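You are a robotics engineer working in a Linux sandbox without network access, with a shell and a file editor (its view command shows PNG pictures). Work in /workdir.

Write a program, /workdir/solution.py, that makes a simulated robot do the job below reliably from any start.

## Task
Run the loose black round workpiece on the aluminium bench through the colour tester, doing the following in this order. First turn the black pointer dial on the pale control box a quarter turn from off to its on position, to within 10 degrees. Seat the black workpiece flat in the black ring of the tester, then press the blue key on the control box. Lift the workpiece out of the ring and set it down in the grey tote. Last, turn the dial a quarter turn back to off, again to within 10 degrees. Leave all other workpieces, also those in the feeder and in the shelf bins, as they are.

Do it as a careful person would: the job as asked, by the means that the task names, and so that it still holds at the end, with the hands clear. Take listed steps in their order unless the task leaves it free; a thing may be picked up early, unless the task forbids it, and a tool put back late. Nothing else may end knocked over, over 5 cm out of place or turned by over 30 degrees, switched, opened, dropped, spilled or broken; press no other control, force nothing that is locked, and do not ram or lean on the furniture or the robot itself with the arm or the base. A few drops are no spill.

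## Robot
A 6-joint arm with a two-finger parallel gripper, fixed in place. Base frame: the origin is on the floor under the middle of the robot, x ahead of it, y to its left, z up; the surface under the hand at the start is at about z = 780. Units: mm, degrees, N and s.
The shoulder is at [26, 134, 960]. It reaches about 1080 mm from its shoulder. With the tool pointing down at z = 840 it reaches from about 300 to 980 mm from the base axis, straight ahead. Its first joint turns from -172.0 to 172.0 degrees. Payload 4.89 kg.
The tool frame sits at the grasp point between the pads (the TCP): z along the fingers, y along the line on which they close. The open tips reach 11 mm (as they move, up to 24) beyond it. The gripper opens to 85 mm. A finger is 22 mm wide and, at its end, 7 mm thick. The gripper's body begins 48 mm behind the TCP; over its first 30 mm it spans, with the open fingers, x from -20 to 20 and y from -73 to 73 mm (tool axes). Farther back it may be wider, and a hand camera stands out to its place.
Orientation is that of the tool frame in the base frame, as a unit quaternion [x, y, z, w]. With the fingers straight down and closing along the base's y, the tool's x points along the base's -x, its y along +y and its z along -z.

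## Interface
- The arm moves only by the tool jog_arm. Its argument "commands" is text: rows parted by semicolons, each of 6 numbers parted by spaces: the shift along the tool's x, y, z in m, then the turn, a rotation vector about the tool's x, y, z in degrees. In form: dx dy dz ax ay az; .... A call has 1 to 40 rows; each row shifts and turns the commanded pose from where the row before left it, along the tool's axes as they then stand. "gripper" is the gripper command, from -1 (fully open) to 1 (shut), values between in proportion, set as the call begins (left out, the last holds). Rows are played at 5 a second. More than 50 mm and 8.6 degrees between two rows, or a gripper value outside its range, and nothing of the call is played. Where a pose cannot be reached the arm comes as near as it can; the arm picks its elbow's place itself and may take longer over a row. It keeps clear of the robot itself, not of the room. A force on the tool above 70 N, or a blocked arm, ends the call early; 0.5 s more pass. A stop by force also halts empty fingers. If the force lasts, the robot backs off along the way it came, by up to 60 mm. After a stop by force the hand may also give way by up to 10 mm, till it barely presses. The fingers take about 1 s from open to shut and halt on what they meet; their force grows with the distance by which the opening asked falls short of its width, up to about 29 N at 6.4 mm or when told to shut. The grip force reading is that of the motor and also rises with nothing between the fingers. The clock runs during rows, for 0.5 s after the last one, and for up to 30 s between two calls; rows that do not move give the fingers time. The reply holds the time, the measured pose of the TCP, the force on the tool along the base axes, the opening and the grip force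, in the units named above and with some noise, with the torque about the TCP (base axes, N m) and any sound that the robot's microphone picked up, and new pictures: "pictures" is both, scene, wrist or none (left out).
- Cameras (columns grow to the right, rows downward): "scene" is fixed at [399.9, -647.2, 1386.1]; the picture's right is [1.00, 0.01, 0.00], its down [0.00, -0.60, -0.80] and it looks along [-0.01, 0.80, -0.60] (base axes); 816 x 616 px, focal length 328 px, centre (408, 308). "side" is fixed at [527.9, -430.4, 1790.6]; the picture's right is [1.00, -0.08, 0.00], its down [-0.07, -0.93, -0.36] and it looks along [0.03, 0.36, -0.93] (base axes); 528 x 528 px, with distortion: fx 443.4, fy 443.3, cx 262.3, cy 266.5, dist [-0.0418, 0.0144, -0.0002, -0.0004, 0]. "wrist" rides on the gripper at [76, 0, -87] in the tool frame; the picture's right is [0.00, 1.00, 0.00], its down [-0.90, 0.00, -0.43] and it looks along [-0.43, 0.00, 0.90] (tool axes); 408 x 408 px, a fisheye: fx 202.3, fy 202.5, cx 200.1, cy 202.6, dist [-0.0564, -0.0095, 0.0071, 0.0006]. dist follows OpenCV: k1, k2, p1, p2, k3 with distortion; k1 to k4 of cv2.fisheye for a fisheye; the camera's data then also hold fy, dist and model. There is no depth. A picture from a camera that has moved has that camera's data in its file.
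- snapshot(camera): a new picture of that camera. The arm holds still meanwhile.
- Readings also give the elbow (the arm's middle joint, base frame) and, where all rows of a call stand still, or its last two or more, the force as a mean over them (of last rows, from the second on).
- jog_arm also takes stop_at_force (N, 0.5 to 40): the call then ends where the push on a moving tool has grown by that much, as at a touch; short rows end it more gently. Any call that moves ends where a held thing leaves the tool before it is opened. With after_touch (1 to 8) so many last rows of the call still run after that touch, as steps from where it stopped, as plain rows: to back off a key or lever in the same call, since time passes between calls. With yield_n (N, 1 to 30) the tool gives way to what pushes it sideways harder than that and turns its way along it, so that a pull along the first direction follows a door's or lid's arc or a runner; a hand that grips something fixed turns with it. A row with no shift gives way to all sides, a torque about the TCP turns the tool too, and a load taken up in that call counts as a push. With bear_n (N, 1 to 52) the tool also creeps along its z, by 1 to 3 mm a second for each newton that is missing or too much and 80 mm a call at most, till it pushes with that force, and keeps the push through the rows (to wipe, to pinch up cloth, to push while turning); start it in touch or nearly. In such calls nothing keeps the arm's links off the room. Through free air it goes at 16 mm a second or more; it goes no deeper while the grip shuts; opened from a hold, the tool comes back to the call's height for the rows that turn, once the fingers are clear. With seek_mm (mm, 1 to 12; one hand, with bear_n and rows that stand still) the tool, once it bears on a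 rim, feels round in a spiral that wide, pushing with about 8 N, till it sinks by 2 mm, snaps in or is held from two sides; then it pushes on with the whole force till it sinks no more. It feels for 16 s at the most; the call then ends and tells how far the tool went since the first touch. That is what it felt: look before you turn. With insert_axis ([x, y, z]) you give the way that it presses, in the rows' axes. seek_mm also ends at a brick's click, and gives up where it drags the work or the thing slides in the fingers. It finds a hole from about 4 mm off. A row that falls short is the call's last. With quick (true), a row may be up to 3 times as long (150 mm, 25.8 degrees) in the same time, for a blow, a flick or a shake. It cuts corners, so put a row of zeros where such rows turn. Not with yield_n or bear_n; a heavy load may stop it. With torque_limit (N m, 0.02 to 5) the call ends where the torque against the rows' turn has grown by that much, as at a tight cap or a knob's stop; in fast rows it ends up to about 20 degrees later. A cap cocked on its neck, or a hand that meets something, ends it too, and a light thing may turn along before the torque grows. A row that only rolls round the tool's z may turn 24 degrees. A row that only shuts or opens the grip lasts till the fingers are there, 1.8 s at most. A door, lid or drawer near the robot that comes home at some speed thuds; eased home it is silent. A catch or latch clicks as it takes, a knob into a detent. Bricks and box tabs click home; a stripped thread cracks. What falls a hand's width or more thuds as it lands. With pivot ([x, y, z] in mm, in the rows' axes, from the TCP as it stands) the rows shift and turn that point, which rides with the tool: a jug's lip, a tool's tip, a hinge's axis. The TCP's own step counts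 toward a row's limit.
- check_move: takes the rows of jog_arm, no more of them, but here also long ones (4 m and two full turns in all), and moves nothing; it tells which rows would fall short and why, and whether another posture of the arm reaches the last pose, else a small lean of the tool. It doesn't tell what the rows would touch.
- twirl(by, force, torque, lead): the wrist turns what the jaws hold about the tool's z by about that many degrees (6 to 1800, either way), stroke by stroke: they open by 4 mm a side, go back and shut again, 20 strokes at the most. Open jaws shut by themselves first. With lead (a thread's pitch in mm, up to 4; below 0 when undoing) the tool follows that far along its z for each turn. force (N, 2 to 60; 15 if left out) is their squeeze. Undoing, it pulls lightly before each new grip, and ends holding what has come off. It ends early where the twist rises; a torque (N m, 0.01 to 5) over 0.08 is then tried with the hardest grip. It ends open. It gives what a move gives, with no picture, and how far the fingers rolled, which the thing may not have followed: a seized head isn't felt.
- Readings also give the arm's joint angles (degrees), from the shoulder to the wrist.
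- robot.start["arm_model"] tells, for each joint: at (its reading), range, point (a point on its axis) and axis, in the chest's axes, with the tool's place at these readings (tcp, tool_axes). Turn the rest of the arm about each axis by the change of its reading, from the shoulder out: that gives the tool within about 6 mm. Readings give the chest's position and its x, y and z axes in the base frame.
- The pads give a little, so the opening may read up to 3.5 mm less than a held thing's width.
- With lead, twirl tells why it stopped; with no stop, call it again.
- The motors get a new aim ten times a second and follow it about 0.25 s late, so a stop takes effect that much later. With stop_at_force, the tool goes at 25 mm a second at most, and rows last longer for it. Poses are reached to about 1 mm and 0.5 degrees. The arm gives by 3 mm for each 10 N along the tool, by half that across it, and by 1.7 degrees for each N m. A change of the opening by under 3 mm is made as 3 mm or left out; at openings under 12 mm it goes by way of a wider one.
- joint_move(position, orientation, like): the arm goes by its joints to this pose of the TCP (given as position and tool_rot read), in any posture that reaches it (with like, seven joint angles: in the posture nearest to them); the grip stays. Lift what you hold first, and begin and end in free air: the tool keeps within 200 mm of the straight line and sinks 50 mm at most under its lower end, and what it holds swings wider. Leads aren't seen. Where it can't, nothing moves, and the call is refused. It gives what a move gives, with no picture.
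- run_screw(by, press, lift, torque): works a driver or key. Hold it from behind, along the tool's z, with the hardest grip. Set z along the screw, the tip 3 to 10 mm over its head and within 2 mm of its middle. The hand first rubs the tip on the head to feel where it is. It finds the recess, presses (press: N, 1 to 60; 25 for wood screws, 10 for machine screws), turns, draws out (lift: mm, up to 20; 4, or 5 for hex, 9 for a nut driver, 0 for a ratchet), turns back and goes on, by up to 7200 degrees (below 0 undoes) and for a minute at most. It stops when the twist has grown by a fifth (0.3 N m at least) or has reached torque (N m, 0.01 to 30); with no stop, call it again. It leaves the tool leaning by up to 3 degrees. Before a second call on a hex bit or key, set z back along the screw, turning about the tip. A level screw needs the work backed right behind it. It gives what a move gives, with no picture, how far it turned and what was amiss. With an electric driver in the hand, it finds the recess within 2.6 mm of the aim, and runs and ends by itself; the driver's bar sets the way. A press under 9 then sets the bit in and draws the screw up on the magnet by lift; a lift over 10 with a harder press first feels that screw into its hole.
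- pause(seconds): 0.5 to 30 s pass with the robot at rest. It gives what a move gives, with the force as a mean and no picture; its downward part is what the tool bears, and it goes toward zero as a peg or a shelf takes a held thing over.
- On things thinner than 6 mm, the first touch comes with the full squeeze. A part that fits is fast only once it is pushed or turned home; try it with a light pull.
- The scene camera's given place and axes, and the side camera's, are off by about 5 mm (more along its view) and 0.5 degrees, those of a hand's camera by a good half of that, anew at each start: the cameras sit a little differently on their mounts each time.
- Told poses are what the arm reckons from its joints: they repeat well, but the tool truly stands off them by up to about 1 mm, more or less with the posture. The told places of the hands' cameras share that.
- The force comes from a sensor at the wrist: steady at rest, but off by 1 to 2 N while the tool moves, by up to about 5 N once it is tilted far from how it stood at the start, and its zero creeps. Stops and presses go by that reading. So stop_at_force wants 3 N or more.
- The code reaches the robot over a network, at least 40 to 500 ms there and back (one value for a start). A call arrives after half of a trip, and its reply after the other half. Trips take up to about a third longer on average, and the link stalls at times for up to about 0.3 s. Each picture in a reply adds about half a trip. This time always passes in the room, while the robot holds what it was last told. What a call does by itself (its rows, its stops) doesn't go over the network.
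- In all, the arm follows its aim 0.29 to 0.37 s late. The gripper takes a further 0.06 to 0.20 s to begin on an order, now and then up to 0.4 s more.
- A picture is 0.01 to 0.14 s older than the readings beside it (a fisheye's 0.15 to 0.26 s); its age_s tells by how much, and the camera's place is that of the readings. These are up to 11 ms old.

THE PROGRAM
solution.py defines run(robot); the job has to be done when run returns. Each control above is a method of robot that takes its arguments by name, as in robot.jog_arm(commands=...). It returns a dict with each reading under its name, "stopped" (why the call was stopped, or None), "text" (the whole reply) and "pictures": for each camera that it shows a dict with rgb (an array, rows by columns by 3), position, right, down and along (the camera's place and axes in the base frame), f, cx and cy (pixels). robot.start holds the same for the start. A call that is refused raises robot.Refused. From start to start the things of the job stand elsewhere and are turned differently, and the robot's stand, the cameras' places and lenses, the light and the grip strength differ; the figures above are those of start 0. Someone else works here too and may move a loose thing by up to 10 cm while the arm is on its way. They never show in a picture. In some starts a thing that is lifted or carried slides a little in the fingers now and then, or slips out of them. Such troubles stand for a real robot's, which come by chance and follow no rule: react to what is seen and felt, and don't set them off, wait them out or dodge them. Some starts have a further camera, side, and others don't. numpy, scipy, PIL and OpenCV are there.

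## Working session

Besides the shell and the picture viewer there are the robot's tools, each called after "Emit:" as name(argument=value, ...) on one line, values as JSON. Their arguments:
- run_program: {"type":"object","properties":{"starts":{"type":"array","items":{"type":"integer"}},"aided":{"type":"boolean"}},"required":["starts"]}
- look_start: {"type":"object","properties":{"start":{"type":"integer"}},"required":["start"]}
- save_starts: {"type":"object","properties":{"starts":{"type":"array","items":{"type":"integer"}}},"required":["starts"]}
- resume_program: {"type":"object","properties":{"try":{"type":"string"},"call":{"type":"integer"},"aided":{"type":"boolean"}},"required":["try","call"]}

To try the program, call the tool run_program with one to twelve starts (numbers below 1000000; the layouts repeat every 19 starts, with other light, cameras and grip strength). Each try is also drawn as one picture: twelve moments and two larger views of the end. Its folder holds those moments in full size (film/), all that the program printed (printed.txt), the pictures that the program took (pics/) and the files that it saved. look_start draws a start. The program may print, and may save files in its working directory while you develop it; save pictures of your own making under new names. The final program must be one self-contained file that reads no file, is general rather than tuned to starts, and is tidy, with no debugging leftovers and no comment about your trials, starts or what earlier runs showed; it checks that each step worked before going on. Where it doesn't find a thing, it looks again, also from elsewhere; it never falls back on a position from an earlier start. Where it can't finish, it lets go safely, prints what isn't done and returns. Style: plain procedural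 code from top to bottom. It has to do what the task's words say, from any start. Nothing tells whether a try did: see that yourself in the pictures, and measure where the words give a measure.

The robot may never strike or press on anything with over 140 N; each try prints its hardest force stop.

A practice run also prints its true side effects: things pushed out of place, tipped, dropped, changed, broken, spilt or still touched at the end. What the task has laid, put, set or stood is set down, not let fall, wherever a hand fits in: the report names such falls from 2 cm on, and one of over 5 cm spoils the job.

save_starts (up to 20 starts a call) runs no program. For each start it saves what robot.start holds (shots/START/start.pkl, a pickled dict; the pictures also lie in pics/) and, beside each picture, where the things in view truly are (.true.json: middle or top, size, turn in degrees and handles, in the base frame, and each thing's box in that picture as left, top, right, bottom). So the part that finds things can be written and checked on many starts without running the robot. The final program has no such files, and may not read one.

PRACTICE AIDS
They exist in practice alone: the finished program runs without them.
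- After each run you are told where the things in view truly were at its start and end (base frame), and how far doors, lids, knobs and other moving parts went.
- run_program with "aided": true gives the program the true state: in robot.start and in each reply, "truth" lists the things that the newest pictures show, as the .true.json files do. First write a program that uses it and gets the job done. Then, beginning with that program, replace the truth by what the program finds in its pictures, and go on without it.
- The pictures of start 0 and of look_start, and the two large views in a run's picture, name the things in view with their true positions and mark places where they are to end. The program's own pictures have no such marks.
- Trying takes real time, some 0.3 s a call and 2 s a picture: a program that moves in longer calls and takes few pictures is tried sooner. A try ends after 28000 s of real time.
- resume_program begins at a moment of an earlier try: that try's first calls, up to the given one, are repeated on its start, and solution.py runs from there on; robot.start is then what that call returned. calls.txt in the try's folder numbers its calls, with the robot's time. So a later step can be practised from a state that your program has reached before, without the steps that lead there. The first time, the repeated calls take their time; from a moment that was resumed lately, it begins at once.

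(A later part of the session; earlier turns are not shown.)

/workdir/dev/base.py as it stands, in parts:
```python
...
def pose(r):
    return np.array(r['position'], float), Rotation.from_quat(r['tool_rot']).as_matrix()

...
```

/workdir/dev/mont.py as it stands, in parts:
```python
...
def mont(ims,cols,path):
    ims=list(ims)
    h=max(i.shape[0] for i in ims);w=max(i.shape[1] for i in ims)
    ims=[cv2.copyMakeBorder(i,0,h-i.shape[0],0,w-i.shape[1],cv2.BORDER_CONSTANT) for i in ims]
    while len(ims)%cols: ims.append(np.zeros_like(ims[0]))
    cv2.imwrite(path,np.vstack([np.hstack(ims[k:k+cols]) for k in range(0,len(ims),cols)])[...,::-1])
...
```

View /workdir/v/m.png

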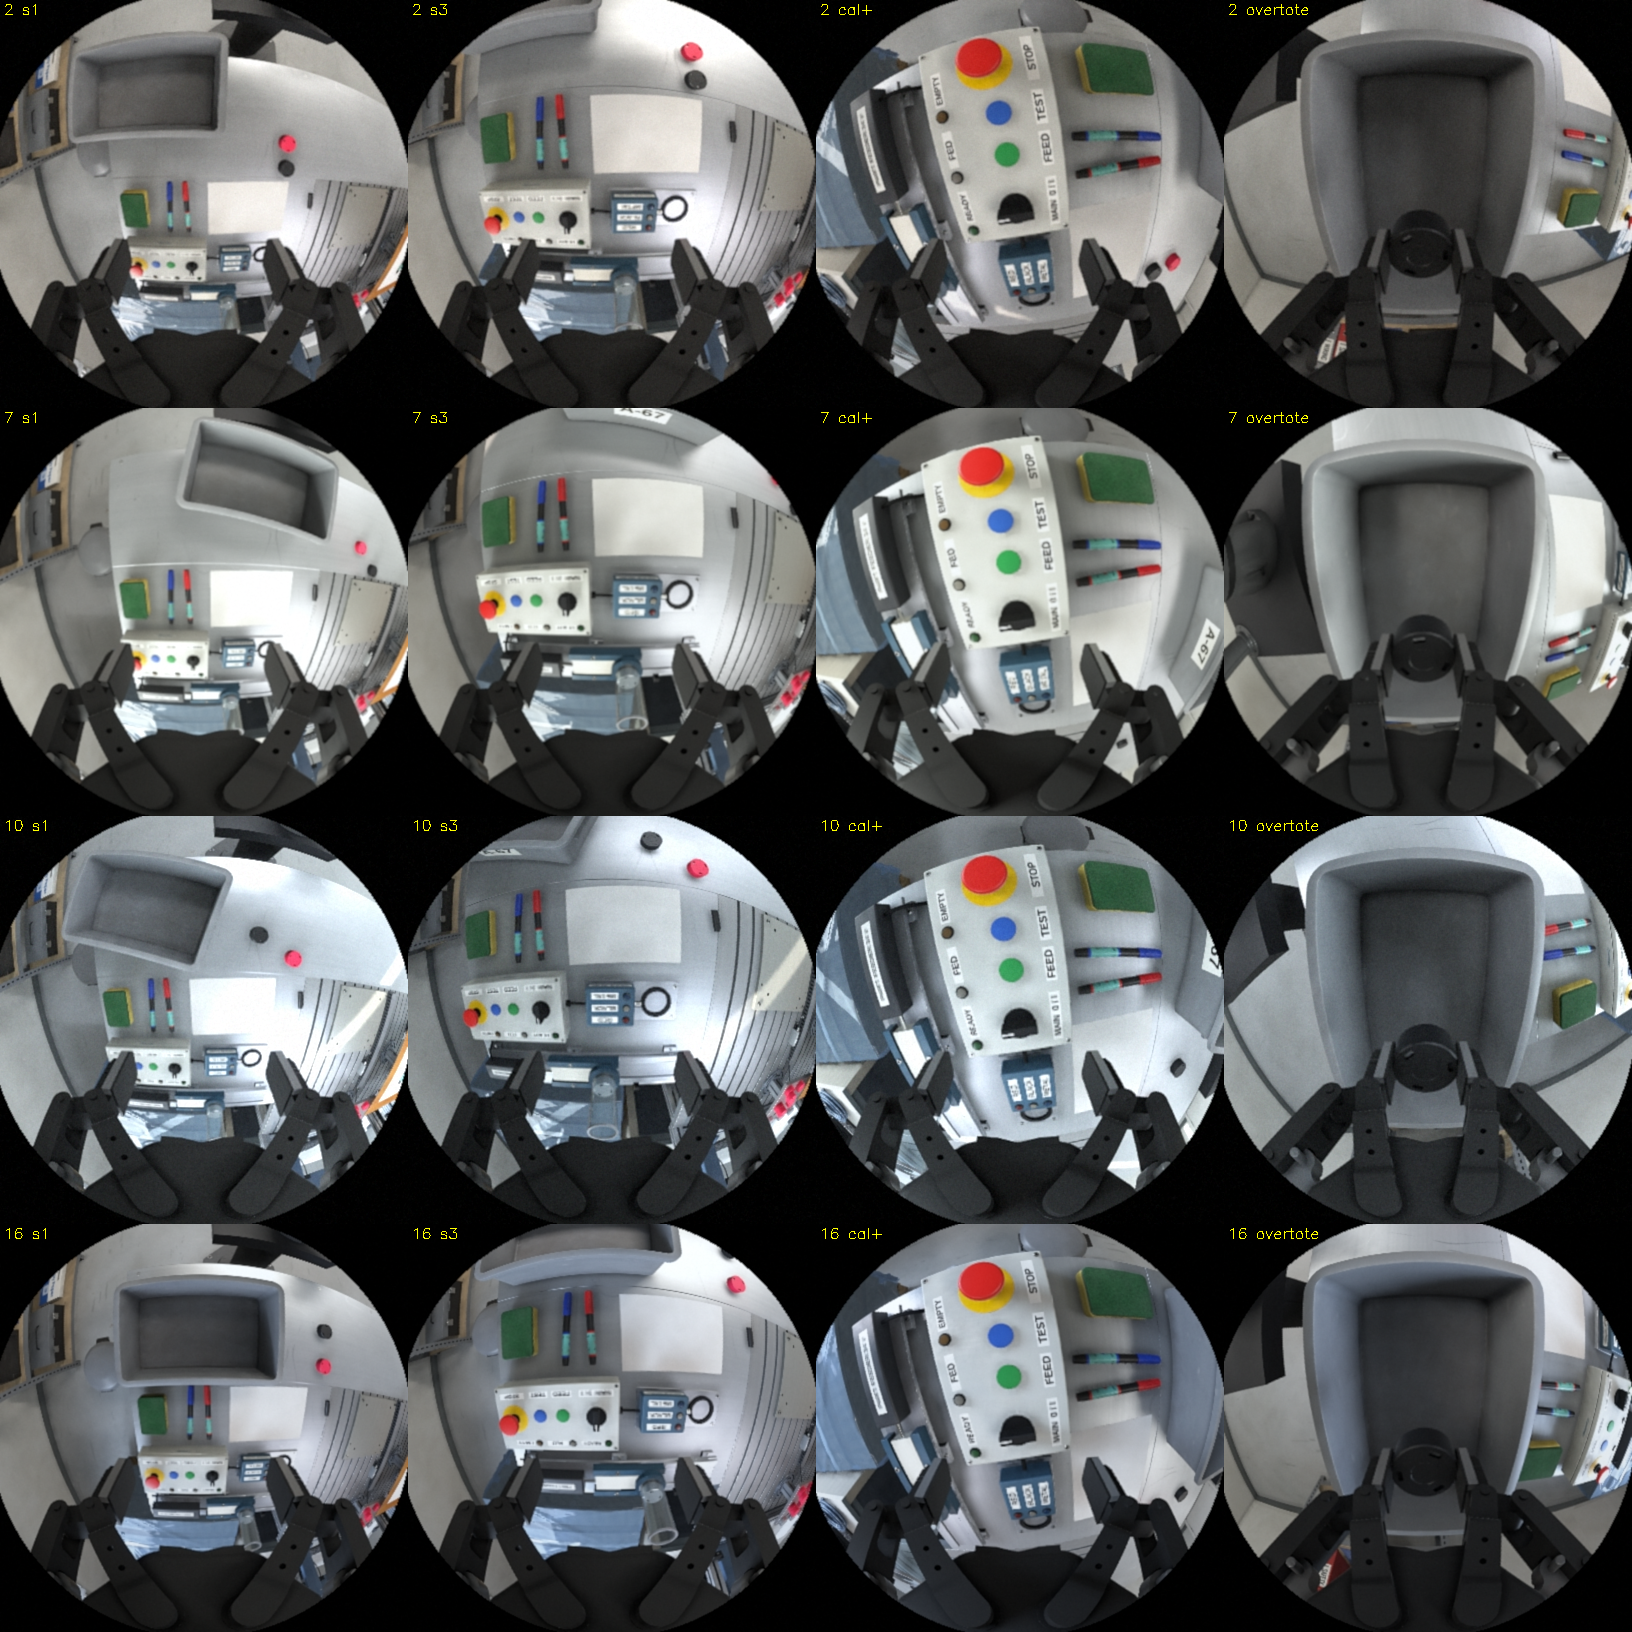

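```bash
cd /workdir; cat > dev/p1.py <<'E'
import numpy as np, cv2, pickle, glob
from scipy import ndimage
from scipy.optimize import least_squares
from scipy.spatial.transform import Rotation

def project(cam, points):
    d = (np.asarray(points, float) - cam['position']) @ cam['axes']
    side = np.maximum(np.hypot(d[..., 0], d[..., 1]), 1e-9)
    t = np.arctan2(side, d[..., 2])
    bent = t * np.polyval(np.r_[cam['dist'][::-1], 1.0], t * t)
    return cam['centre'] + cam['focal'] * d[..., :2] * (bent / side)[..., None]

def mk(r, mount=np.zeros(6)):
    p = r['pictures']['wrist']
    U,_,V = np.linalg.svd(np.stack([p['right'], p['down'], p['along']], 1)); axes=U@V
    return dict(position=p['position'] + axes @ mount[:3], axes=axes @ Rotation.from_rotvec(np.radians(mount[3:])).as_matrix(),
                dist=np.asarray(p['dist']), centre=np.array([p['cx'], p['cy']]), focal=np.array([p['f'], p['fy']]), rgb=p['rgb'].astype(np.float32))

def sample(cam, img, points):
    uv = project(cam, points).astype(np.float32)
    return cv2.remap(img, uv[..., 0], uv[..., 1], cv2.INTER_CUBIC)

def fit_round(cam, img, xy, circles, hole=False, reach=(5., 2.5, 1.5), ret=False):
    """circles: (r,z). img: bright outside (or inside for hole)"""
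    xy = np.array(xy[:2], float); o = cam['position']
    rad, zs = np.array(circles, float).T; z0 = zs.mean()
    s = (z0 - o[2]) / (zs - o[2])
    a = np.radians(np.arange(0, 360, 5)); n = np.stack([np.cos(a), np.sin(a)], 1)
    px = np.linalg.norm(np.r_[xy, z0] - o) / cam['focal'][0]
    grow = 0.
    for w in reach:
        cs = o[:2] + (xy - o[:2]) * s[:, None]
        h = n @ cs.T + rad * s
        k = h.argmin(1) if hole else h.argmax(1)
        base = cs[k] + n * (rad[k] * s[k])[:, None]
        t = np.arange(-w - 3*px, w + 3*px, 0.1) + grow
        P = base[:, None] + n[:, None] * t[None, :, None]
        prof = sample(cam, img, np.dstack([P, np.full(P.shape[:2], z0)]))
        g = ndimage.gaussian_filter1d(prof, 0.6 * px / 0.1, axis=1, order=1) * (-1 if hole else 1)
        g[:, np.abs(t - grow) > w] = -1e9
        off = t[g.argmax(1)]; st = g.max(1)
        A = np.c_[n * s[k][:, None], np.ones(len(n))]
        wt = np.ones(len(n))
        for _ in range(8):
            x = np.linalg.lstsq(A * wt[:, None], off * wt, rcond=None)[0]
            res = off - A @ x
            wt = 1 / np.sqrt(1 + (res / (0.4 * px)) ** 2)
        xy += x[:2]; grow = x[2]
    if ret: return xy, grow, res, a, k
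    return xy, grow, np.mean(np.abs(res) < 0.6 * px)

def truth(r, name):
    return [t for t in r['truth'] if t['name'] == name][0]
def load():
    return {f.split('/')[1]: pickle.load(open(f, 'rb')) for f in sorted(glob.glob('runs/004*/log.pkl'))}
E
cat > /tmp/a.py <<'E'
import sys;sys.path.insert(0,'dev')
from p1 import *
np.set_printoptions(precision=2,suppress=True,linewidth=200)
M={}
for name,LL in load().items():
    L=dict(LL)
    key=np.array(truth(L['s3'],'TEST key')['centre']);dial=np.array(truth(L['s3'],'main switch')['centre']);ring=np.array(truth(L['s3'],'tester nest')['top'])
    obs=[];ZK=838.
    for t in ('cal+','cal0','cal-','dial'):
        c=mk(L[t])
        for j,k in enumerate((key,key+[0,41,0])):
            xy,g,q=fit_round(c,c['rgb'][...,0].copy(),k,[(11,ZK)],reach=(7,3,1.5))
            if q>0.6: obs.append((t,j,project(c,np.r_[xy,ZK]),g))
    def res(x):
        e=[project(mk0(t,x[:6]),np.r_[x[6+2*j:8+2*j],x[10]])-uv for t,j,uv,g in obs]
        return np.r_[np.ravel(e)/0.3,x[:3]/2.5,x[3:6]/0.3,(x[10]-838)/0.3]
    def mk0(t,m): return mk(L[t],m)
    s=least_squares(res,np.r_[np.zeros(6),key[:2],key[:2]+[0,41],838])
    m=s.x[:6];M[name]=m
    print(name,len(obs),'mount',m,'key',s.x[6:8]-key[:2],'rms %.2f'%(np.std(s.fun[:-7])*0.3),'g %.2f'%np.mean([o[3] for o in obs]),end=' ')
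    c=mk(L['ring'],m);G=c['rgb'].mean(2)
    a=fit_round(c,G,ring,[(29,790),(29,796)]);b=fit_round(c,G,ring,[(22,790),(22,796)],hole=True)
    print('ring',a[0]-ring[:2],b[0]-ring[:2],'%.1f %.1f'%(a[1],b[1]),end=' ')
    wp=np.array(truth(L['wp860'],'round workpiece')['centre'])
    c=mk(L['wp860'],m);G=c['rgb'].mean(2)
    a=fit_round(c,G,wp,[(20,780),(20,802)]);print('wp',a[0]-wp[:2],'%.1f %.2f'%a[1:],end=' ')
    c=mk(L['dial'],m);G=c['rgb'].mean(2)
    a=fit_round(c,G,dial,[(15.5,835),(15.5,841)]);print('dial',a[0]-dial[:2],'%.1f %.2f'%a[1:])
pickle.dump(M,open('dev/mounts.pkl','wb'))
E
python3 /tmp/a.py
```

```text
004_start1 8 mount [ 2.56  1.58  4.08 -0.11  0.23 -0.06] key [-0.95  0.05] rms 0.08 g 1.34 ring [-0.9  -1.02] [-0.89 -0.83] 1.4 0.5 wp [-0.78 -0.54] -0.2 0.99 dial [-0.16  0.13] 1.2 0.92
004_start10 8 mount [-0.59  0.21 -4.4  -0.02 -0.06  0.01] key [-0.89 -0.4 ] rms 0.09 g 0.79 ring [-0.82 -1.77] [-0.91 -1.7 ] 1.3 0.5 wp [-1.01 -0.95] -0.3 0.99 dial [-0.32 -0.46] 1.1 0.93
004_start11 8 mount [-1.9   0.88  2.44 -0.02 -0.15 -0.18] key [-0.91 -0.37] rms 0.09 g 1.27 ring [-0.57 -1.36] [-0.6  -1.14] 1.5 0.5 wp [-0.76 -0.79] -0.2 0.99 dial [ 0.13 -0.29] 1.3 0.90
004_start14 8 mount [-1.74  0.92  1.4  -0.14 -0.01 -0.02] key [ 0.6 -0.5] rms 0.08 g 1.03 ring [ 0.56 -1.51] [ 0.46 -1.57] 1.2 0.6 wp [ 0.55 -1.09] -0.2 1.00 dial [ 1.25 -0.33] 1.0 0.90
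004_start15 8 mount [ 0.71  3.84  0.26 -0.17  0.06 -0.11] key [-0.83  0.68] rms 0.07 g 0.87 ring [-0.92 -0.51] [-0.93 -0.45] 1.1 0.4 wp [-1.52  0.71] -0.4 1.00 dial [-0.28  0.27] 1.0 0.96
004_start16 8 mount [ 0.28  0.97 -2.04 -0.12  0.14  0.04] key [-0.92 -0.11] rms 0.09 g 0.91 ring [-0.66 -0.9 ] [-0.77 -0.74] 1.3 0.5 wp [-1.24  0.1 ] -0.3 0.99 dial [-0.41  0.11] 1.1 0.93
004_start2 8 mount [ 2.27 -1.06 -0.72 -0.05  0.17  0.11] key [0.03 0.68] rms 0.05 g 1.01 ring [-0.07 -0.4 ] [-0.15 -0.34] 1.2 0.5 wp [-0.2   0.08] -0.3 0.99 dial [1.15 0.65] 1.0 0.92
004_start4 8 mount [ 0.73  1.99 -8.19 -0.03 -0.05 -0.03] key [ 0.63 -0.27] rms 0.10 g 0.56 ring [ 0.44 -1.73] [ 0.36 -1.59] 1.2 0.3 wp [ 0.36 -1.04] -0.2 1.00 dial [ 1.15 -0.53] 1.1 0.90
004_start5 8 mount [ 3.1   2.18 -2.48 -0.    0.12 -0.13] key [ 0.64 -0.34] rms 0.05 g 0.74 ring [ 0.83 -1.7 ] [ 0.8  -1.57] 1.1 0.5 wp [ 0.85 -0.89] -0.4 0.99 dial [ 1.17 -0.69] 0.9 0.90
004_start6 8 mount [ 0.63  2.3  -1.25 -0.23  0.06  0.02] key [-0.28  0.81] rms 0.08 g 0.93 ring [-0.18 -0.68] [-0.2  -0.57] 1.2 0.3 wp [-0.14  0.67] -0.3 1.00 dial [0.85 0.45] 1.1 0.90
004_start7 8 mount [ 0.84 -0.16 -3.48 -0.08 -0.08  0.1 ] key [-0.65 -0.8 ] rms 0.15 g 0.78 ring [-0.45 -2.1 ] [-0.59 -1.98] 1.3 0.7 wp [-0.71 -1.39] -0.3 0.93 dial [ 0.71 -0.8 ] 1.0 0.90
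004_start8 8 mount [ 0.81  0.51 -1.68  0.1  -0.1  -0.08] key [0.1  0.81] rms 0.10 g 1.02 ring [ 0.46 -0.04] [0.41 0.16] 1.4 0.5 wp [0.16 0.47] -0.2 0.99 dial [0.77 0.83] 1.2 0.90
```

```bash
cd /workdir; cat > /tmp/a.py <<'E'
import sys;sys.path.insert(0,'dev')
from p1 import *;from mont import *
M=pickle.load(open('dev/mounts.pkl','rb'));D=load()
def o(n,t,c,z,h,yaw=0,grid=50,gam=0.7):
    n=f'004_start{n}';L=dict(D[n]);cam=mk(L[t],M[n])
    if isinstance(c,str):
        T=truth(L[t],c);
        if c=='crate': yaw=T['yaw']
        c=T.get('top',T.get('centre'))
    g=np.linspace(-h,h,401);A,B=np.meshgrid(g,g,indexing='ij');a=np.radians(yaw)
    P=np.dstack([c[0]+A*np.cos(a)-B*np.sin(a),c[1]+A*np.sin(a)+B*np.cos(a),np.full_like(A,z)])
    im=(255*(np.clip(sample(cam,cam['rgb'],P),0,255)/255.)**gam).astype(np.uint8)
    for k in range(0,401,grid): im[k,::6]=(255,255,0);im[::6,k]=(255,255,0)
    return lab(im,f'{n[9:]} {t} z{z}')
mont([o(2,'s1','crate',900,200),o(7,'s1','crate',900,200),o(10,'overtote','crate',900,200),o(11,'set2','crate',900,200),
o(2,'lamp','tester nest',828,80),o(2,'inring','tester nest',828,80),o(7,'ring950','tester nest',828,80),o(7,'lamp','tester nest',828,80),
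o(7,'dial','main switch',855,40),o(7,'on','main switch',855,40),o(11,'set','round workpiece',800,80),o(6,'wp860','round workpiece',802,40)],4,'v/m.png')
E
python3 /tmp/a.py
```

```text
(no output)
```

View /workdir/v/m.png

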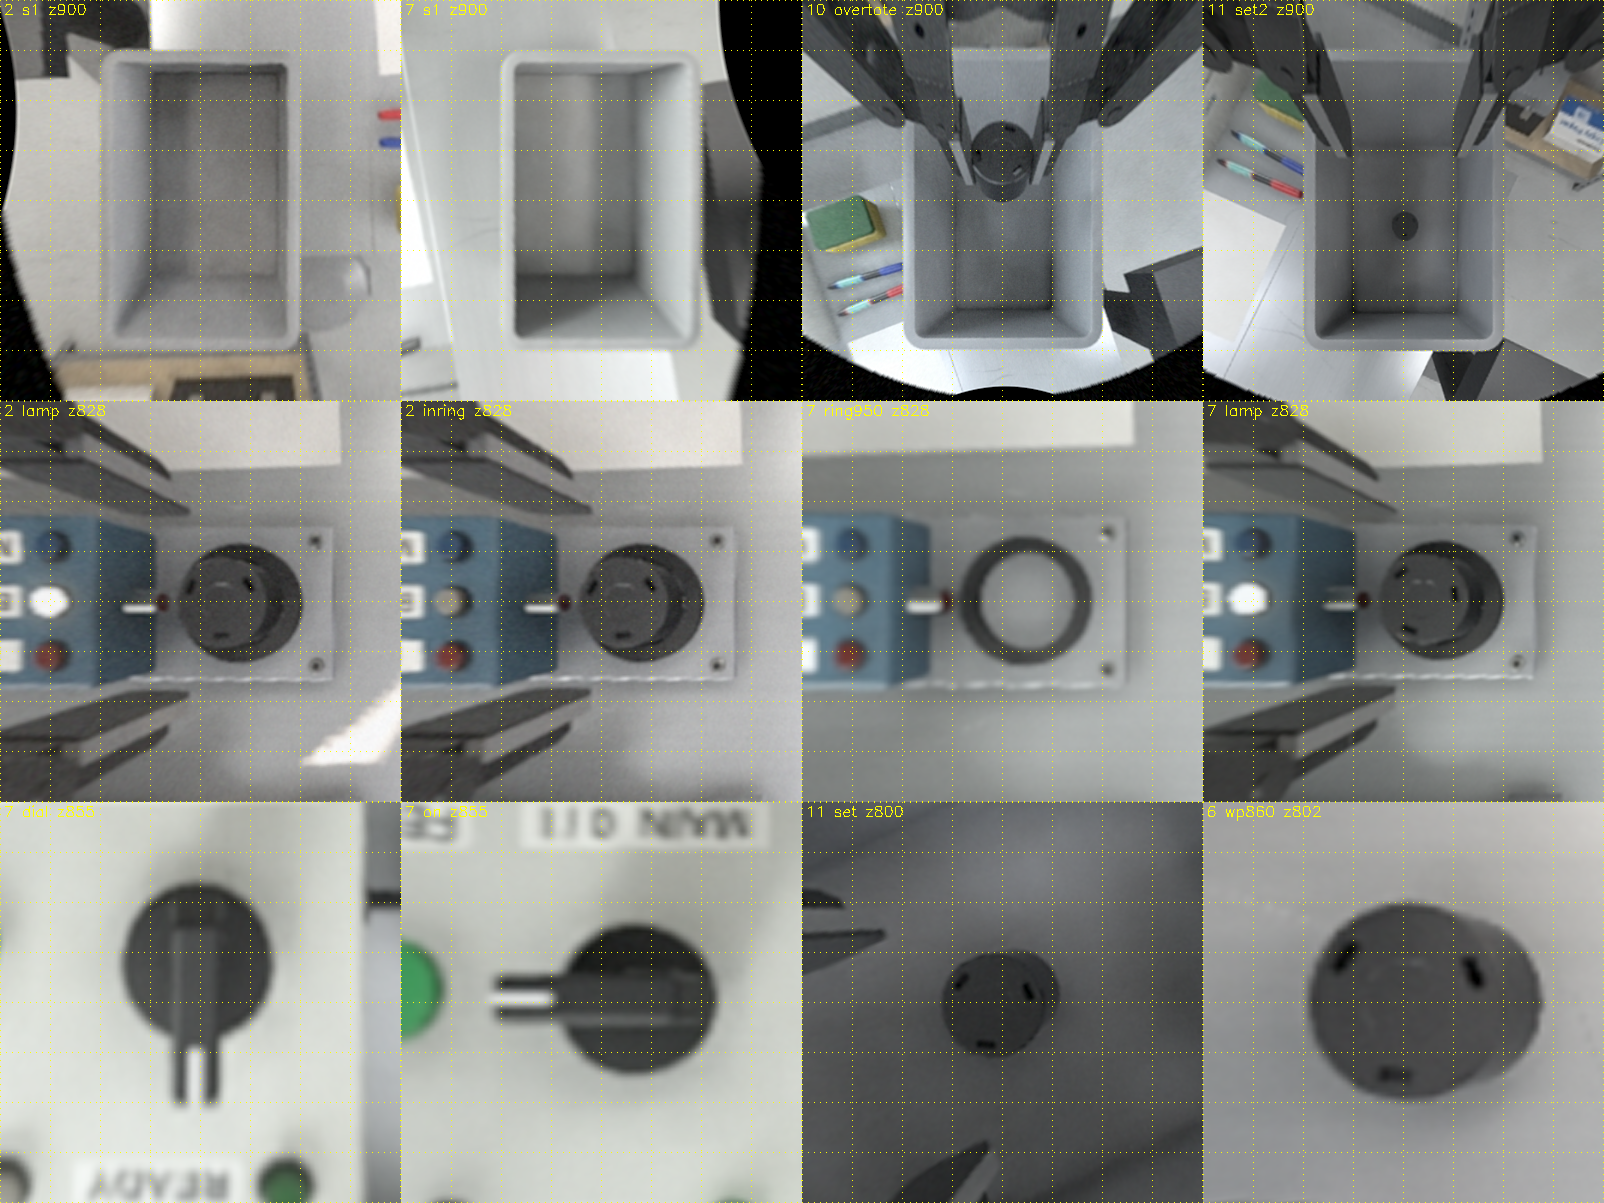

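```bash
cd /workdir; mkdir -p src; cat > src/a_head.py <<'E'
"""Run the loose black workpiece through the colour tester and into the tote.

Everything is found with the hand camera. Lengths are in mm, angles in degrees.
A pose is [x, y, z, yaw, lean about the tool's x, lean about the tool's y];
with all three angles at zero the fingers point down and close along the base's y.
"""
import itertools

import cv2
import numpy as np
from scipy import ndimage
from scipy.optimize import least_squares
from scipy.spatial.transform import Rotation

# Sizes of the things, and their heights over the floor.
BENCH = 780.0
PIECE_RADIUS, PIECE_HEIGHT = 20.0, 22.0
PANEL_TOP, KEY_TOP, KEY_RADIUS = BENCH + 55, BENCH + 58, 12.0
DIAL_BASE_TOP, DIAL_TOP, DIAL_RADIUS, DIAL_BAR = BENCH + 61, BENCH + 75, 16.5, 10.0
KEY_TO_GREEN, KEY_TO_DIAL = 41.0, 98.0
NEST_FLOOR, RING_TOP, RING_INNER, RING_OUTER = BENCH + 10, BENCH + 16, 22.0, 30.0
SENSOR_TOP, RING_TO_LAMP = BENCH + 48, 61.0
TOTE_FLOOR, TOTE_RIM, RIM_WIDTH = BENCH + 4, BENCH + 120, 12.0
TOTE_HALF = np.array([150.0, 100.0])

# The robot: first axis, shoulder height, sideways and forward offset of the wrist, its height over the TCP.
ARM_AXIS = np.array([60.0, 0.0])
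SHOULDER, WRIST_SIDE, WRIST_AHEAD, WRIST_UP = 960.0, 133.0, 100.0, 242.0
ARM_STRETCH, NEAREST_REACH, WRIST_TURN = 795.0, 255.0, 160.0
FULL_OPENING = 85.0

# Ways of working.
TRAVEL = TOTE_RIM + 65      # TCP height at which the hand and its load pass over everything
LOW_CARRY = BENCH + 38      # height of the workpiece's foot while it is carried over open bench
TIP_LIFT = 7.5              # fingertips over the workpiece's foot, so that they stay above the ring
PIECE_OPENING, DIAL_OPENING = 56.0, 26.0


# ---------------------------------------------------------------- geometry

def heading(angle):
    return np.stack([np.cos(np.radians(angle)), np.sin(np.radians(angle))], -1)


def angle_of(vector):
    return float(np.degrees(np.arctan2(vector[1], vector[0])))


def wrap(angle, period=360.0):
    return (angle + period / 2) % period - period / 2


def distance(a, b):
    return float(np.linalg.norm(np.subtract(a[:2], b[:2])))


def frame(angle):
    """Rows: the unit vectors along and across a heading."""
    return heading(np.array([angle, angle + 90.0]))


def pose_at(xy, z, yaw, lean=(0.0, 0.0)):
    return np.array([xy[0], xy[1], z, yaw, lean[0], lean[1]], float)


def tool_axes(pose):
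    yaw = Rotation.from_euler("z", pose[3], degrees=True).as_matrix()
    lean = Rotation.from_euler("XY", pose[4:], degrees=True).as_matrix()
    return yaw @ np.diag([-1.0, 1.0, -1.0]) @ lean


def pose_of(reading, near_yaw):
    axes = np.diag([-1.0, 1.0, -1.0]) @ Rotation.from_quat(reading["tool_rot"]).as_matrix()
    turn, lean_x, lean_y = Rotation.from_matrix(axes).as_euler("ZXY", degrees=True)
    return np.r_[reading["position"], near_yaw + wrap(-turn - near_yaw), lean_x, lean_y]


def bearing(xy):
    """The first joint's angle with the tool over xy; the wrist is mid-range at this yaw."""
    arm = np.asarray(xy[:2]) - ARM_AXIS
    return angle_of(arm) - np.degrees(np.arcsin(min(1.0, WRIST_SIDE / np.linalg.norm(arm))))


def easy_yaw(xy, yaw, period=360.0):
    """Among equivalent yaws, the one that leaves the wrist most room."""
    return bearing(xy) + wrap(yaw - bearing(xy), period)


def farthest_reach(z):
    level = np.sqrt(max(ARM_STRETCH ** 2 - (z + WRIST_UP - SHOULDER) ** 2, 0.0))
    return float(np.hypot(level + WRIST_AHEAD, WRIST_SIDE))


def within_reach(pose):
    """The pose, drawn towards or away from the robot as far as the arm needs."""
    arm = pose[:2] - ARM_AXIS
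    length = np.linalg.norm(arm)
    return np.r_[ARM_AXIS + arm / length * np.clip(length, NEAREST_REACH, farthest_reach(pose[2])), pose[2:]]


def tip_length(opening):
    """How far the fingertips reach beyond the TCP; they swing on links."""
    return float(np.sqrt(57.0 ** 2 - (opening / 2 - 6) ** 2) - 33.0)


def hand_boxes(opening):
    """The hand as boxes (x, y and z ranges) in the tool frame: fingers first, then body and camera."""
    gap, tip = opening / 2, tip_length(opening)
    boxes = []
    for side in (-1, 1):
        boxes.append([(-11, 11), (side * gap, side * (gap + 9)), (tip - 38, tip)])
        boxes.append([(-18, 18), (side * gap, side * min(gap + 32, 73)), (-50, tip - 36)])
    boxes.append([(-20, 20), (-73, 73), (-90, -46)])
    boxes.append([(-38, 38), (-38, 38), (-160, -95)])
    boxes.append([(-57, -30), (-22, 22), (-122, -82)])
    boxes.append([(38, 98), (-16, 16), (-125, -84)])
    return boxes


def box_points(box, spacing=10.0):
    lines = [np.linspace(a, b, int(abs(b - a) // spacing) + 2) for a, b in box]
    return np.array(list(itertools.product(*lines)))


E
cat > src/b_see.py <<'E'
# ---------------------------------------------------------------- pictures

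def mounted(picture, mount):
    """The fisheye camera of a picture, moved by the mount's shift (mm) and turn (degrees)."""
    axes = Rotation.from_matrix(np.stack([picture["right"], picture["down"], picture["along"]], 1)).as_matrix()
    return {"position": picture["position"] + axes @ mount[:3],
            "axes": axes @ Rotation.from_rotvec(mount[3:], degrees=True).as_matrix(),
            "focal": np.array([picture["f"], picture.get("fy", picture["f"])]),
            "centre": np.array([picture["cx"], picture["cy"]]),
            "bend": np.r_[np.asarray(picture["dist"])[::-1], 1.0]}


def project(camera, points):
    local = (np.asarray(points, float) - camera["position"]) @ camera["axes"]
    side = np.maximum(np.hypot(local[..., 0], local[..., 1]), 1e-9)
    angle = np.minimum(np.arctan2(side, local[..., 2]), 1.5)
    radius = angle * np.polyval(camera["bend"], angle ** 2)
    return camera["centre"] + camera["focal"] * local[..., :2] * (radius / side)[..., None]


def make_view(picture, mount, pose, opening):
    """A camera with its picture as layers, and a mask of what the hand and the lens leave visible."""
    view = mounted(picture, mount)
    rgb = picture["rgb"].astype(np.float32)
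    red, green, blue = np.moveaxis(np.log(rgb + 12), 2, 0)
    clear = np.zeros(rgb.shape[:2], np.uint8)
    cv2.circle(clear, tuple(int(c) for c in view["centre"]), int(view["focal"][0]), 1, -1)
    for box in hand_boxes(opening)[:5]:
        outline = project(view, pose[:3] + box_points(box) @ tool_axes(pose).T)
        cv2.fillConvexPoly(clear, cv2.convexHull(outline.astype(np.int32)), 0)
    view.update(picture=picture, grey=rgb.mean(2), light=np.log(rgb.mean(2) + 8), no_red=rgb[..., 0].copy(),
                blue=blue - np.maximum(red, green), green=green - np.maximum(red, blue), cool=blue - red,
                colour=np.ptp([red, green, blue], axis=0),
                clear=cv2.erode(clear, np.ones((7, 7), np.uint8)).astype(np.float32))
    return view


def sample(view, layer, xy, z):
    """A layer of the picture at the points xy (rows by columns by 2) of the level plane z."""
    pixels = project(view, np.dstack([xy, np.full(xy.shape[:2], z)])).astype(np.float32)
    return cv2.remap(view[layer], pixels[..., 0], pixels[..., 1],
                     cv2.INTER_LINEAR if layer == "clear" else cv2.INTER_CUBIC)


def grid(centre, half, step):
    line = np.arange(-half, half + step / 2, step)
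    return np.dstack(np.meshgrid(centre[0] + line, centre[1] + line, indexing="ij"))


def search_grid(view, z):
    """A grid over what the camera sees of the plane z, about as fine as its pixels."""
    height = view["position"][2] - z
    step = max(1.5, height / 220)
    return grid(view["position"], max(1.2 * height, 250.0), step), step


def around(image, radius, count=16):
    """For each cell the values on a circle around it, sorted."""
    shifted = [cv2.warpAffine(image, np.array([[1, 0, dx], [0, 1, dy]]), image.shape[::-1],
                              borderMode=cv2.BORDER_REPLICATE)
               for dx, dy in radius * heading(np.arange(count) * 360 / count)]
    return np.sort(shifted, axis=0)


def in_sight(view, xy, z, margin):
    """Which cells of a grid are visible together with a margin (in cells) around them."""
    return ndimage.distance_transform_edt(sample(view, "clear", xy, z) > 0.5) > margin


def peaks(score, least, spacing, count):
    cells = np.argwhere((score > least) & (score == ndimage.maximum_filter(score, int(spacing) | 1)))
    return sorted(map(tuple, cells), key=lambda cell: -score[cell])[:count]


def edge_offsets(view, layer, xy, z, normals, window, sign=1):
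    """Along each normal, where the steepest edge of that sign lies (0: of either), and how steep it is."""
    pixel = np.linalg.norm(np.r_[xy.mean(0), z] - view["position"]) / view["focal"][0]
    steps = np.arange(-window - 3 * pixel, window + 3 * pixel, pixel / 8)
    profiles = sample(view, layer, xy[:, None] + normals[:, None] * steps[:, None], z)
    slope = ndimage.gaussian_filter1d(profiles, 5.0, axis=1, order=1) * 8
    slope = slope * sign if sign else np.abs(slope)
    slope[:, np.abs(steps) > window] = -np.inf
    return steps[slope.argmax(1)], slope.max(1), pixel


def robust_solve(matrix, values, scale):
    weights = np.ones(len(values))
    for _ in range(10):
        solution = np.linalg.lstsq(matrix * weights[:, None], values * weights, rcond=None)[0]
        misfit = values - matrix @ solution
        weights = 1 / np.sqrt(1 + (misfit / scale) ** 2)
    return solution, misfit


def outline(view, centre, radius, foot, top, hole=False):
    """The outline of an upright cylinder (or hole), cast from the camera on its mid-height plane."""
    eye, normals = view["position"], heading(np.arange(0, 360, 5.0))
    scales = ((foot + top) / 2 - eye[2]) / (np.array([foot, top]) - eye[2])
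    middles = eye[:2] + (centre - eye[:2]) * scales[:, None]
    extent = normals @ middles.T + radius * scales
    end = extent.argmin(1) if hole else extent.argmax(1)
    return middles[end] + normals * (radius * scales[end])[:, None], normals


def fit_round(view, centre, radius, foot, top, layer="grey", hole=False):
    """Fit a dark round thing near centre: its middle, its excess radius, the share of its outline that fits."""
    centre, excess, z = np.array(centre[:2], float), 0.0, (foot + top) / 2
    for window in (7.0, 3.5, 2.5):
        points, normals = outline(view, centre, radius + excess, foot, top, hole)
        seen = sample(view, "clear", points[None], z)[0] > 0.5
        if seen.sum() < 24:
            return centre, excess, 0.0
        offsets, slopes, pixel = edge_offsets(view, layer, points[seen], z, normals[seen], window, -1 if hole else 1)
        change, misfit = robust_solve(np.c_[normals[seen], np.ones(seen.sum())], offsets, 0.4 * pixel)
        centre, excess = centre + change[:2], excess + change[2]
    return centre, excess, float(np.mean((np.abs(misfit) < 0.8 * pixel) & (slopes > 1.0)))


# ---------------------------------------------------------------- finding the things

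def find_panel(view):
    """The blue key and the heading from it over the green key to the dial, or None."""
    xy, step = search_grid(view, KEY_TOP)
    seen = in_sight(view, xy, KEY_TOP, 10 / step)
    spots = []
    for layer, sign, radius in (("blue", 1, 20), ("green", 1, 20), ("light", -0.4, 30)):
        image = cv2.GaussianBlur(sign * sample(view, layer, xy, KEY_TOP), (0, 0), 3.5 / step)
        spots.append((image - around(image, radius / step)[11]) * seen)
    best, found, angles = 0.12, None, np.arange(0, 360, 2.0)
    for cell in peaks(spots[0], best, 30 / step, 8):
        green, dark = [ndimage.map_coordinates(spot, (cell + heading(angles) * length / step).T, order=1)
                       for spot, length in ((spots[1], KEY_TO_GREEN), (spots[2], KEY_TO_DIAL))]
        way = np.argmax(np.minimum(green, dark) + green)
        score = min(spots[0][cell], green[way], dark[way])
        if score > best:
            best, found = score, (xy[cell], angles[way])
    return found


def pointer_angle(view, dial):
    """The heading of the white line on the dial's bar, or None."""
    angles = np.arange(0, 360, 1.0)
    line = dial + heading(angles)[:, None] * np.arange(12.0, 19.5)[:, None]
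    middle, left, right = [sample(view, "light", line + side * heading(angles + 90)[:, None], DIAL_TOP).mean(1)
                           for side in (0.0, 3.2, -3.2)]
    ridge = middle - np.maximum(left, right)
    return float(angles[ridge.argmax()]) if ridge.max() > 0.2 else None


def find_ring(view):
    """The middle of a black ring of the tester's size with a bright inside, or None."""
    z = (NEST_FLOOR + RING_TOP) / 2
    xy, step = search_grid(view, z)
    light = cv2.GaussianBlur(sample(view, "light", xy, z), (0, 0), 1.2 / step)
    bright = np.minimum(around(light, 11 / step)[1], around(light, 37 / step)[4])
    score = (bright - around(light, 26 / step)[13]) * in_sight(view, xy, z, 30 / step)
    for cell in peaks(score, 0.3, 40 / step, 3):
        centre, excess, share = fit_round(view, xy[cell], RING_OUTER, NEST_FLOOR, RING_TOP)
        if share > 0.75 and abs(excess) < 3:
            return centre
    return None


def sensor_heading(view, ring):
    """The heading from the ring to the blue sensor housing."""
    patch = grid((85.0, 0.0), 34.0, 2.0)
    angles = np.arange(0, 360, 1.0)
    places = [ring + patch @ frame(angle) for angle in angles]
    blueness = [np.mean(np.minimum(sample(view, "cool", xy, SENSOR_TOP), 0.5) * sample(view, "clear", xy, SENSOR_TOP))
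                for xy in places]
    return float(angles[np.argmax(ndimage.gaussian_filter1d(blueness, 4, mode="wrap"))])


def lamp_brightness(view, ring, sensor):
    """How much brighter the tester's middle lamp is than the housing around it (log ratio)."""
    xy = grid(ring + RING_TO_LAMP * heading(sensor), 10.0, 0.5)
    light = cv2.GaussianBlur(sample(view, "light", xy, SENSOR_TOP), (0, 0), 3)
    return float(light[8:-8, 8:-8].max() - np.percentile(light, 25))


def rim_points(tote, inset):
    """Points on the tote's rim, inset from its outer edge, with their outward normals and side numbers."""
    points, normals, sides = [], [], []
    for side, normal in enumerate(heading(np.arange(4) * 90.0)):
        along = np.linspace(-1, 1, 16) * (TOTE_HALF[1 - side % 2] - 25)
        points += list(normal * (TOTE_HALF[side % 2] - inset) + along[:, None] * normal[::-1] * [-1, 1])
        normals += [normal] * 16
        sides += [side] * 16
    return tote[:2] + np.array(points) @ frame(tote[2]), np.array(normals) @ frame(tote[2]), np.array(sides)


def fit_tote(view, tote):
    """Fit both edges of the rim near tote (x, y, heading); also tell how well three of its sides are borne out."""
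    for window in (9.0, 5.0, 4.0):
        rows, values, marks = [], [], []
        for inset, sign in ((RIM_WIDTH, 1), (0.0, 0)):
            points, normals, sides = rim_points(tote, inset)
            offsets, slopes, pixel = edge_offsets(view, "light", points, TOTE_RIM, normals, window, sign)
            good = (sample(view, "clear", points[None], TOTE_RIM)[0] > 0.5) & (slopes > 0.015)
            lever = (points - tote[:2])[:, ::-1] * [-1, 1]
            rows.append(np.c_[normals, np.radians((lever * normals).sum(1))][good])
            values.append(offsets[good])
            marks.append(sides[good])
        rows, values, marks = np.vstack(rows), np.concatenate(values), np.concatenate(marks)
        if len(values) < 30:
            return tote, 0.0
        change, misfit = robust_solve(rows, values, 1.5)
        tote = tote + change
    shares = np.bincount(marks[np.abs(misfit) < 2.5], minlength=4) / 32
    return tote, float(np.sort(shares)[1:].mean())


def find_tote(view):
    """The tote's middle and the heading of its long side, or None."""
    step, candidates = 3.0, []
    xy = grid(view["position"], 1.2 * (view["position"][2] - TOTE_RIM) + 200, step)
    light = cv2.GaussianBlur(sample(view, "light", xy, TOTE_RIM), (0, 0), 0.8)
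    slope = np.dstack(np.gradient(light)) * in_sight(view, xy, TOTE_RIM, 2)[..., None]
    size = int(np.linalg.norm(TOTE_HALF) / step) + 2
    for angle in np.arange(0, 180, 3.0):
        score = 0
        for inset in (RIM_WIDTH, 0.0):
            points, normals, sides = rim_points(np.array([0.0, 0.0, angle]), inset)
            for side in range(4):
                normal = normals[sides == side][0]
                across, along = slope @ normal, slope @ (normal[::-1] * [-1, 1])
                edge = np.clip((across if inset else np.abs(across)) - np.abs(along), -0.02, 0.05)
                edge = np.pad(edge.astype(np.float32), size)
                for i, j in np.round(points[sides == side][::2] / step).astype(int) + size:
                    score = score + edge[i:i + len(xy), j:j + len(xy)]
        cell = np.unravel_index(score.argmax(), score.shape)
        candidates.append((score[cell], np.r_[xy[cell], angle]))
    candidates.sort(key=lambda candidate: -candidate[0])
    tote, share = max((fit_tote(view, tote) for _, tote in candidates[:4]), key=lambda fit: fit[1])
    return tote if share > 0.6 else None


def find_pieces(view, foot=BENCH):
    """Places of black things of about the workpiece's size, the clearest first."""
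    z = foot + PIECE_HEIGHT / 2
    xy, step = search_grid(view, z)
    light = cv2.GaussianBlur(sample(view, "light", xy, z), (0, 0), 1.5 / step)
    colour = cv2.GaussianBlur(sample(view, "colour", xy, z), (0, 0), 5 / step)
    score = around(light, 31 / step)[4] - np.maximum(around(light, 13 / step)[13], around(light, 5 / step)[13])
    score = cv2.GaussianBlur(score, (0, 0), 2 / step) * in_sight(view, xy, z, 18 / step) * (colour < 0.35)
    return [(xy[cell], float(score[cell])) for cell in peaks(score, 0.12, 40 / step, 8)]


E
cat > dev/off.py <<'E'
import pickle,glob,sys,time,os,json
exec(open('/workdir/src/a_head.py').read()+open('/workdir/src/b_see.py').read())
np.set_printoptions(precision=1,suppress=True,linewidth=200)
M=pickle.load(open('dev/mounts.pkl','rb'))
def truth(r, name): return [t for t in r['truth'] if t['name'] == name]
def V(r,m=np.zeros(6)):
    rd=r.get('reading',r)
    return make_view(r['pictures']['wrist'],m,pose_of(rd,0),rd['grip_width'])
def logs():
    for f in sorted(glob.glob('runs/004*/log.pkl')):
        n=f.split('/')[1];yield n[9:],dict(pickle.load(open(f,'rb'))),M[n]
def starts(ids):
    for i in ids:
        s=pickle.load(open(f'shots/{i}/start.pkl','rb'));s['truth']=json.load(open(f'shots/{i}/pics/000_wrist.true.json'))['things'];yield i,s
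E
cat > /tmp/a.py <<'E'
exec(open('dev/off.py').read())
def row(v,r):
    o=[];t0=time.time()
    p=find_panel(v);k=truth(r,'TEST key')[0]['centre'];o.append('P '+('-' if p is None else '%.0f/%.0f'%(distance(p[0],k),p[1]-90)))
    p=find_ring(v);k=truth(r,'tester nest')[0]['top'];o.append('R '+('-' if p is None else '%.0f'%(distance(p,k))))
    t1=time.time()
    p=find_tote(v);k=truth(r,'crate')[0];o.append('T '+('-' if p is None else '%.0f/%.0f/%.2f'%(distance(p,k['top']),wrap(p[2]-k['yaw'],180),fit_tote(v,p)[1])))
    t2=time.time()
    k=truth(r,'round workpiece')[0]['centre'];o.append('W '+' '.join('%s%.1f'%('*' if distance(a,k)<15 else '',s) for a,s in find_pieces(v)[:4]))
    return ' '.join(o)
for i,s in starts(range(19)): print(i,row(V(s),s))
for n,L,m in logs(): print(n,' | '.join(row(V(L[t]),L[t]) for t in ('s1','s2','s3')))
E
time python3 /tmp/a.py
```

```text
0 P - R - T 11/-0/0.53 W *0.8 0.2 0.2 0.1
1 P - R - T 4/0/0.95 W *0.8 0.5 0.4 0.3
2 P - R - T 4/-0/0.92 W *0.7 0.4 0.4 0.3
3 P - R - T 2/-0/0.82 W *0.9 0.6 0.3 0.3
4 P 16/2 R - T 94/90/0.67 W 0.8 *0.8 0.1
5 P - R 7 T 3/-0/0.89 W *0.9 0.9 0.5 0.5
6 P - R - T 5/-1/0.75 W *0.8 0.6 0.4 0.4
7 P - R 2 T 2/0/0.79 W 0.8 *0.5 0.5 0.2
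8 P - R - T 4/1/0.57 W *0.8 0.2 0.1
9 P 3/0 R - T 4/0/0.90 W 1.2 *0.8 0.7 0.5
10 P 5/0 R - T 5/0/0.91 W 1.0 *0.8 0.5 0.4
11 P - R - T 6/-1/0.75 W 0.8 0.5 0.3 0.3
12 P 10/2 R 6 T 4/0/0.64 W *0.7 0.3 0.2 0.2
13 P - R - T 6/-0/0.65 W *0.8 0.2 0.1
14 P 2/0 R 1 T 2/-0/0.89 W 0.9 *0.5 0.4 0.3
15 P 14/0 R 10 T 599/-84/0.57 W 1.0 *0.8 0.4 0.3
16 P - R 4 T 2/-0/0.82 W *0.7 0.2 0.1
17 P 8/0 R - T 7/1/0.67 W 1.1 *0.8 0.5 0.5
18 P 1/0 R - T 1/0/0.95 W 1.0 *0.8 0.6 0.3
1 P 6/0 R - T 5/0/0.95 W 1.1 *0.9 0.8 0.6 | P - R - T 8/-0/0.71 W *0.9 0.2 0.2 0.1 | P 7/-2 R 3 T - W 1.1 *0.8 0.6 0.4
10 P 11/0 R 1 T 2/1/0.79 W 1.1 *0.8 0.7 0.6 | P - R - T - W 1.1 *0.8 0.3 0.2 | P 3/0 R 0 T - W 1.2 *0.8 0.5 0.3
11 P 6/0 R - T 5/-0/0.96 W 1.3 *0.8 0.7 0.3 | P 9/0 R - T 655/-26/0.56 W 1.3 *0.9 0.3 0.2 | P 6/0 R 5 T - W 1.2 0.7 0.3 0.2
14 P 3/0 R - T 2/-0/0.92 W 1.0 *0.7 0.6 0.5 | P 2/0 R - T 2/-0/0.69 W 1.0 *0.6 0.3 0.1 | P 0/0 R 2 T - W 1.2 0.5 0.3 0.2
15 P 11/0 R - T 6/0/0.89 W 1.1 *0.8 0.6 0.2 | P 16/2 R 11 T - W 1.0 *0.7 0.2 0.2 | P 7/2 R 7 T - W 1.1 0.6 0.3 0.2
16 P 4/2 R - T 3/0/0.98 W 1.1 0.9 *0.8 0.6 | P 5/0 R 3 T 1/0/0.69 W 1.0 *0.8 0.2 0.2 | P 2/2 R 4 T - W 1.2 0.6 0.4 0.3
2 P 2/0 R - T 4/-0/0.99 W 1.0 *0.8 0.7 0.5 | P - R - T - W *0.8 0.2 0.2 | P 3/0 R 3 T - W 1.1 *0.7 0.6 0.3
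4 P - R - T - W 0.9 *0.8 0.7 0.4 | P - R 7 T 8/-0/0.49 W *0.8 0.2 0.1 | P - R - T 198/-1/0.60 W 1.2 0.8 0.4 0.2
5 P - R 8 T 5/0/0.88 W *0.8 0.8 0.3 0.3 | P - R - T - W *0.9 0.2 0.2 | P - R 7 T 189/0/0.55 W *0.7 0.5 0.2 0.1
6 P - R 8 T 3/-0/0.89 W 0.8 *0.8 0.5 0.3 | P - R - T 5/-0/0.85 W *0.7 0.2 0.1 0.1 | P - R 5 T 2/-0/0.60 W 0.6 0.2 0.1 0.1
7 P 2/0 R - T 2/1/0.90 W 0.9 0.5 0.3 0.2 | P 7/0 R - T 1/0/0.69 W 0.9 *0.7 0.2 0.2 | P 2/0 R 2 T - W 1.1 0.5 0.3 0.2
8 P 2/0 R - T 2/0/0.97 W 1.3 1.0 *0.8 0.6 | P - R - T 4/0/0.54 W *0.8 0.2 0.2 | P 2/0 R 3 T - W 1.2 0.6 0.5 0.2
real	2m14.871s
user	2m13.740s
sys	0m9.051s
```

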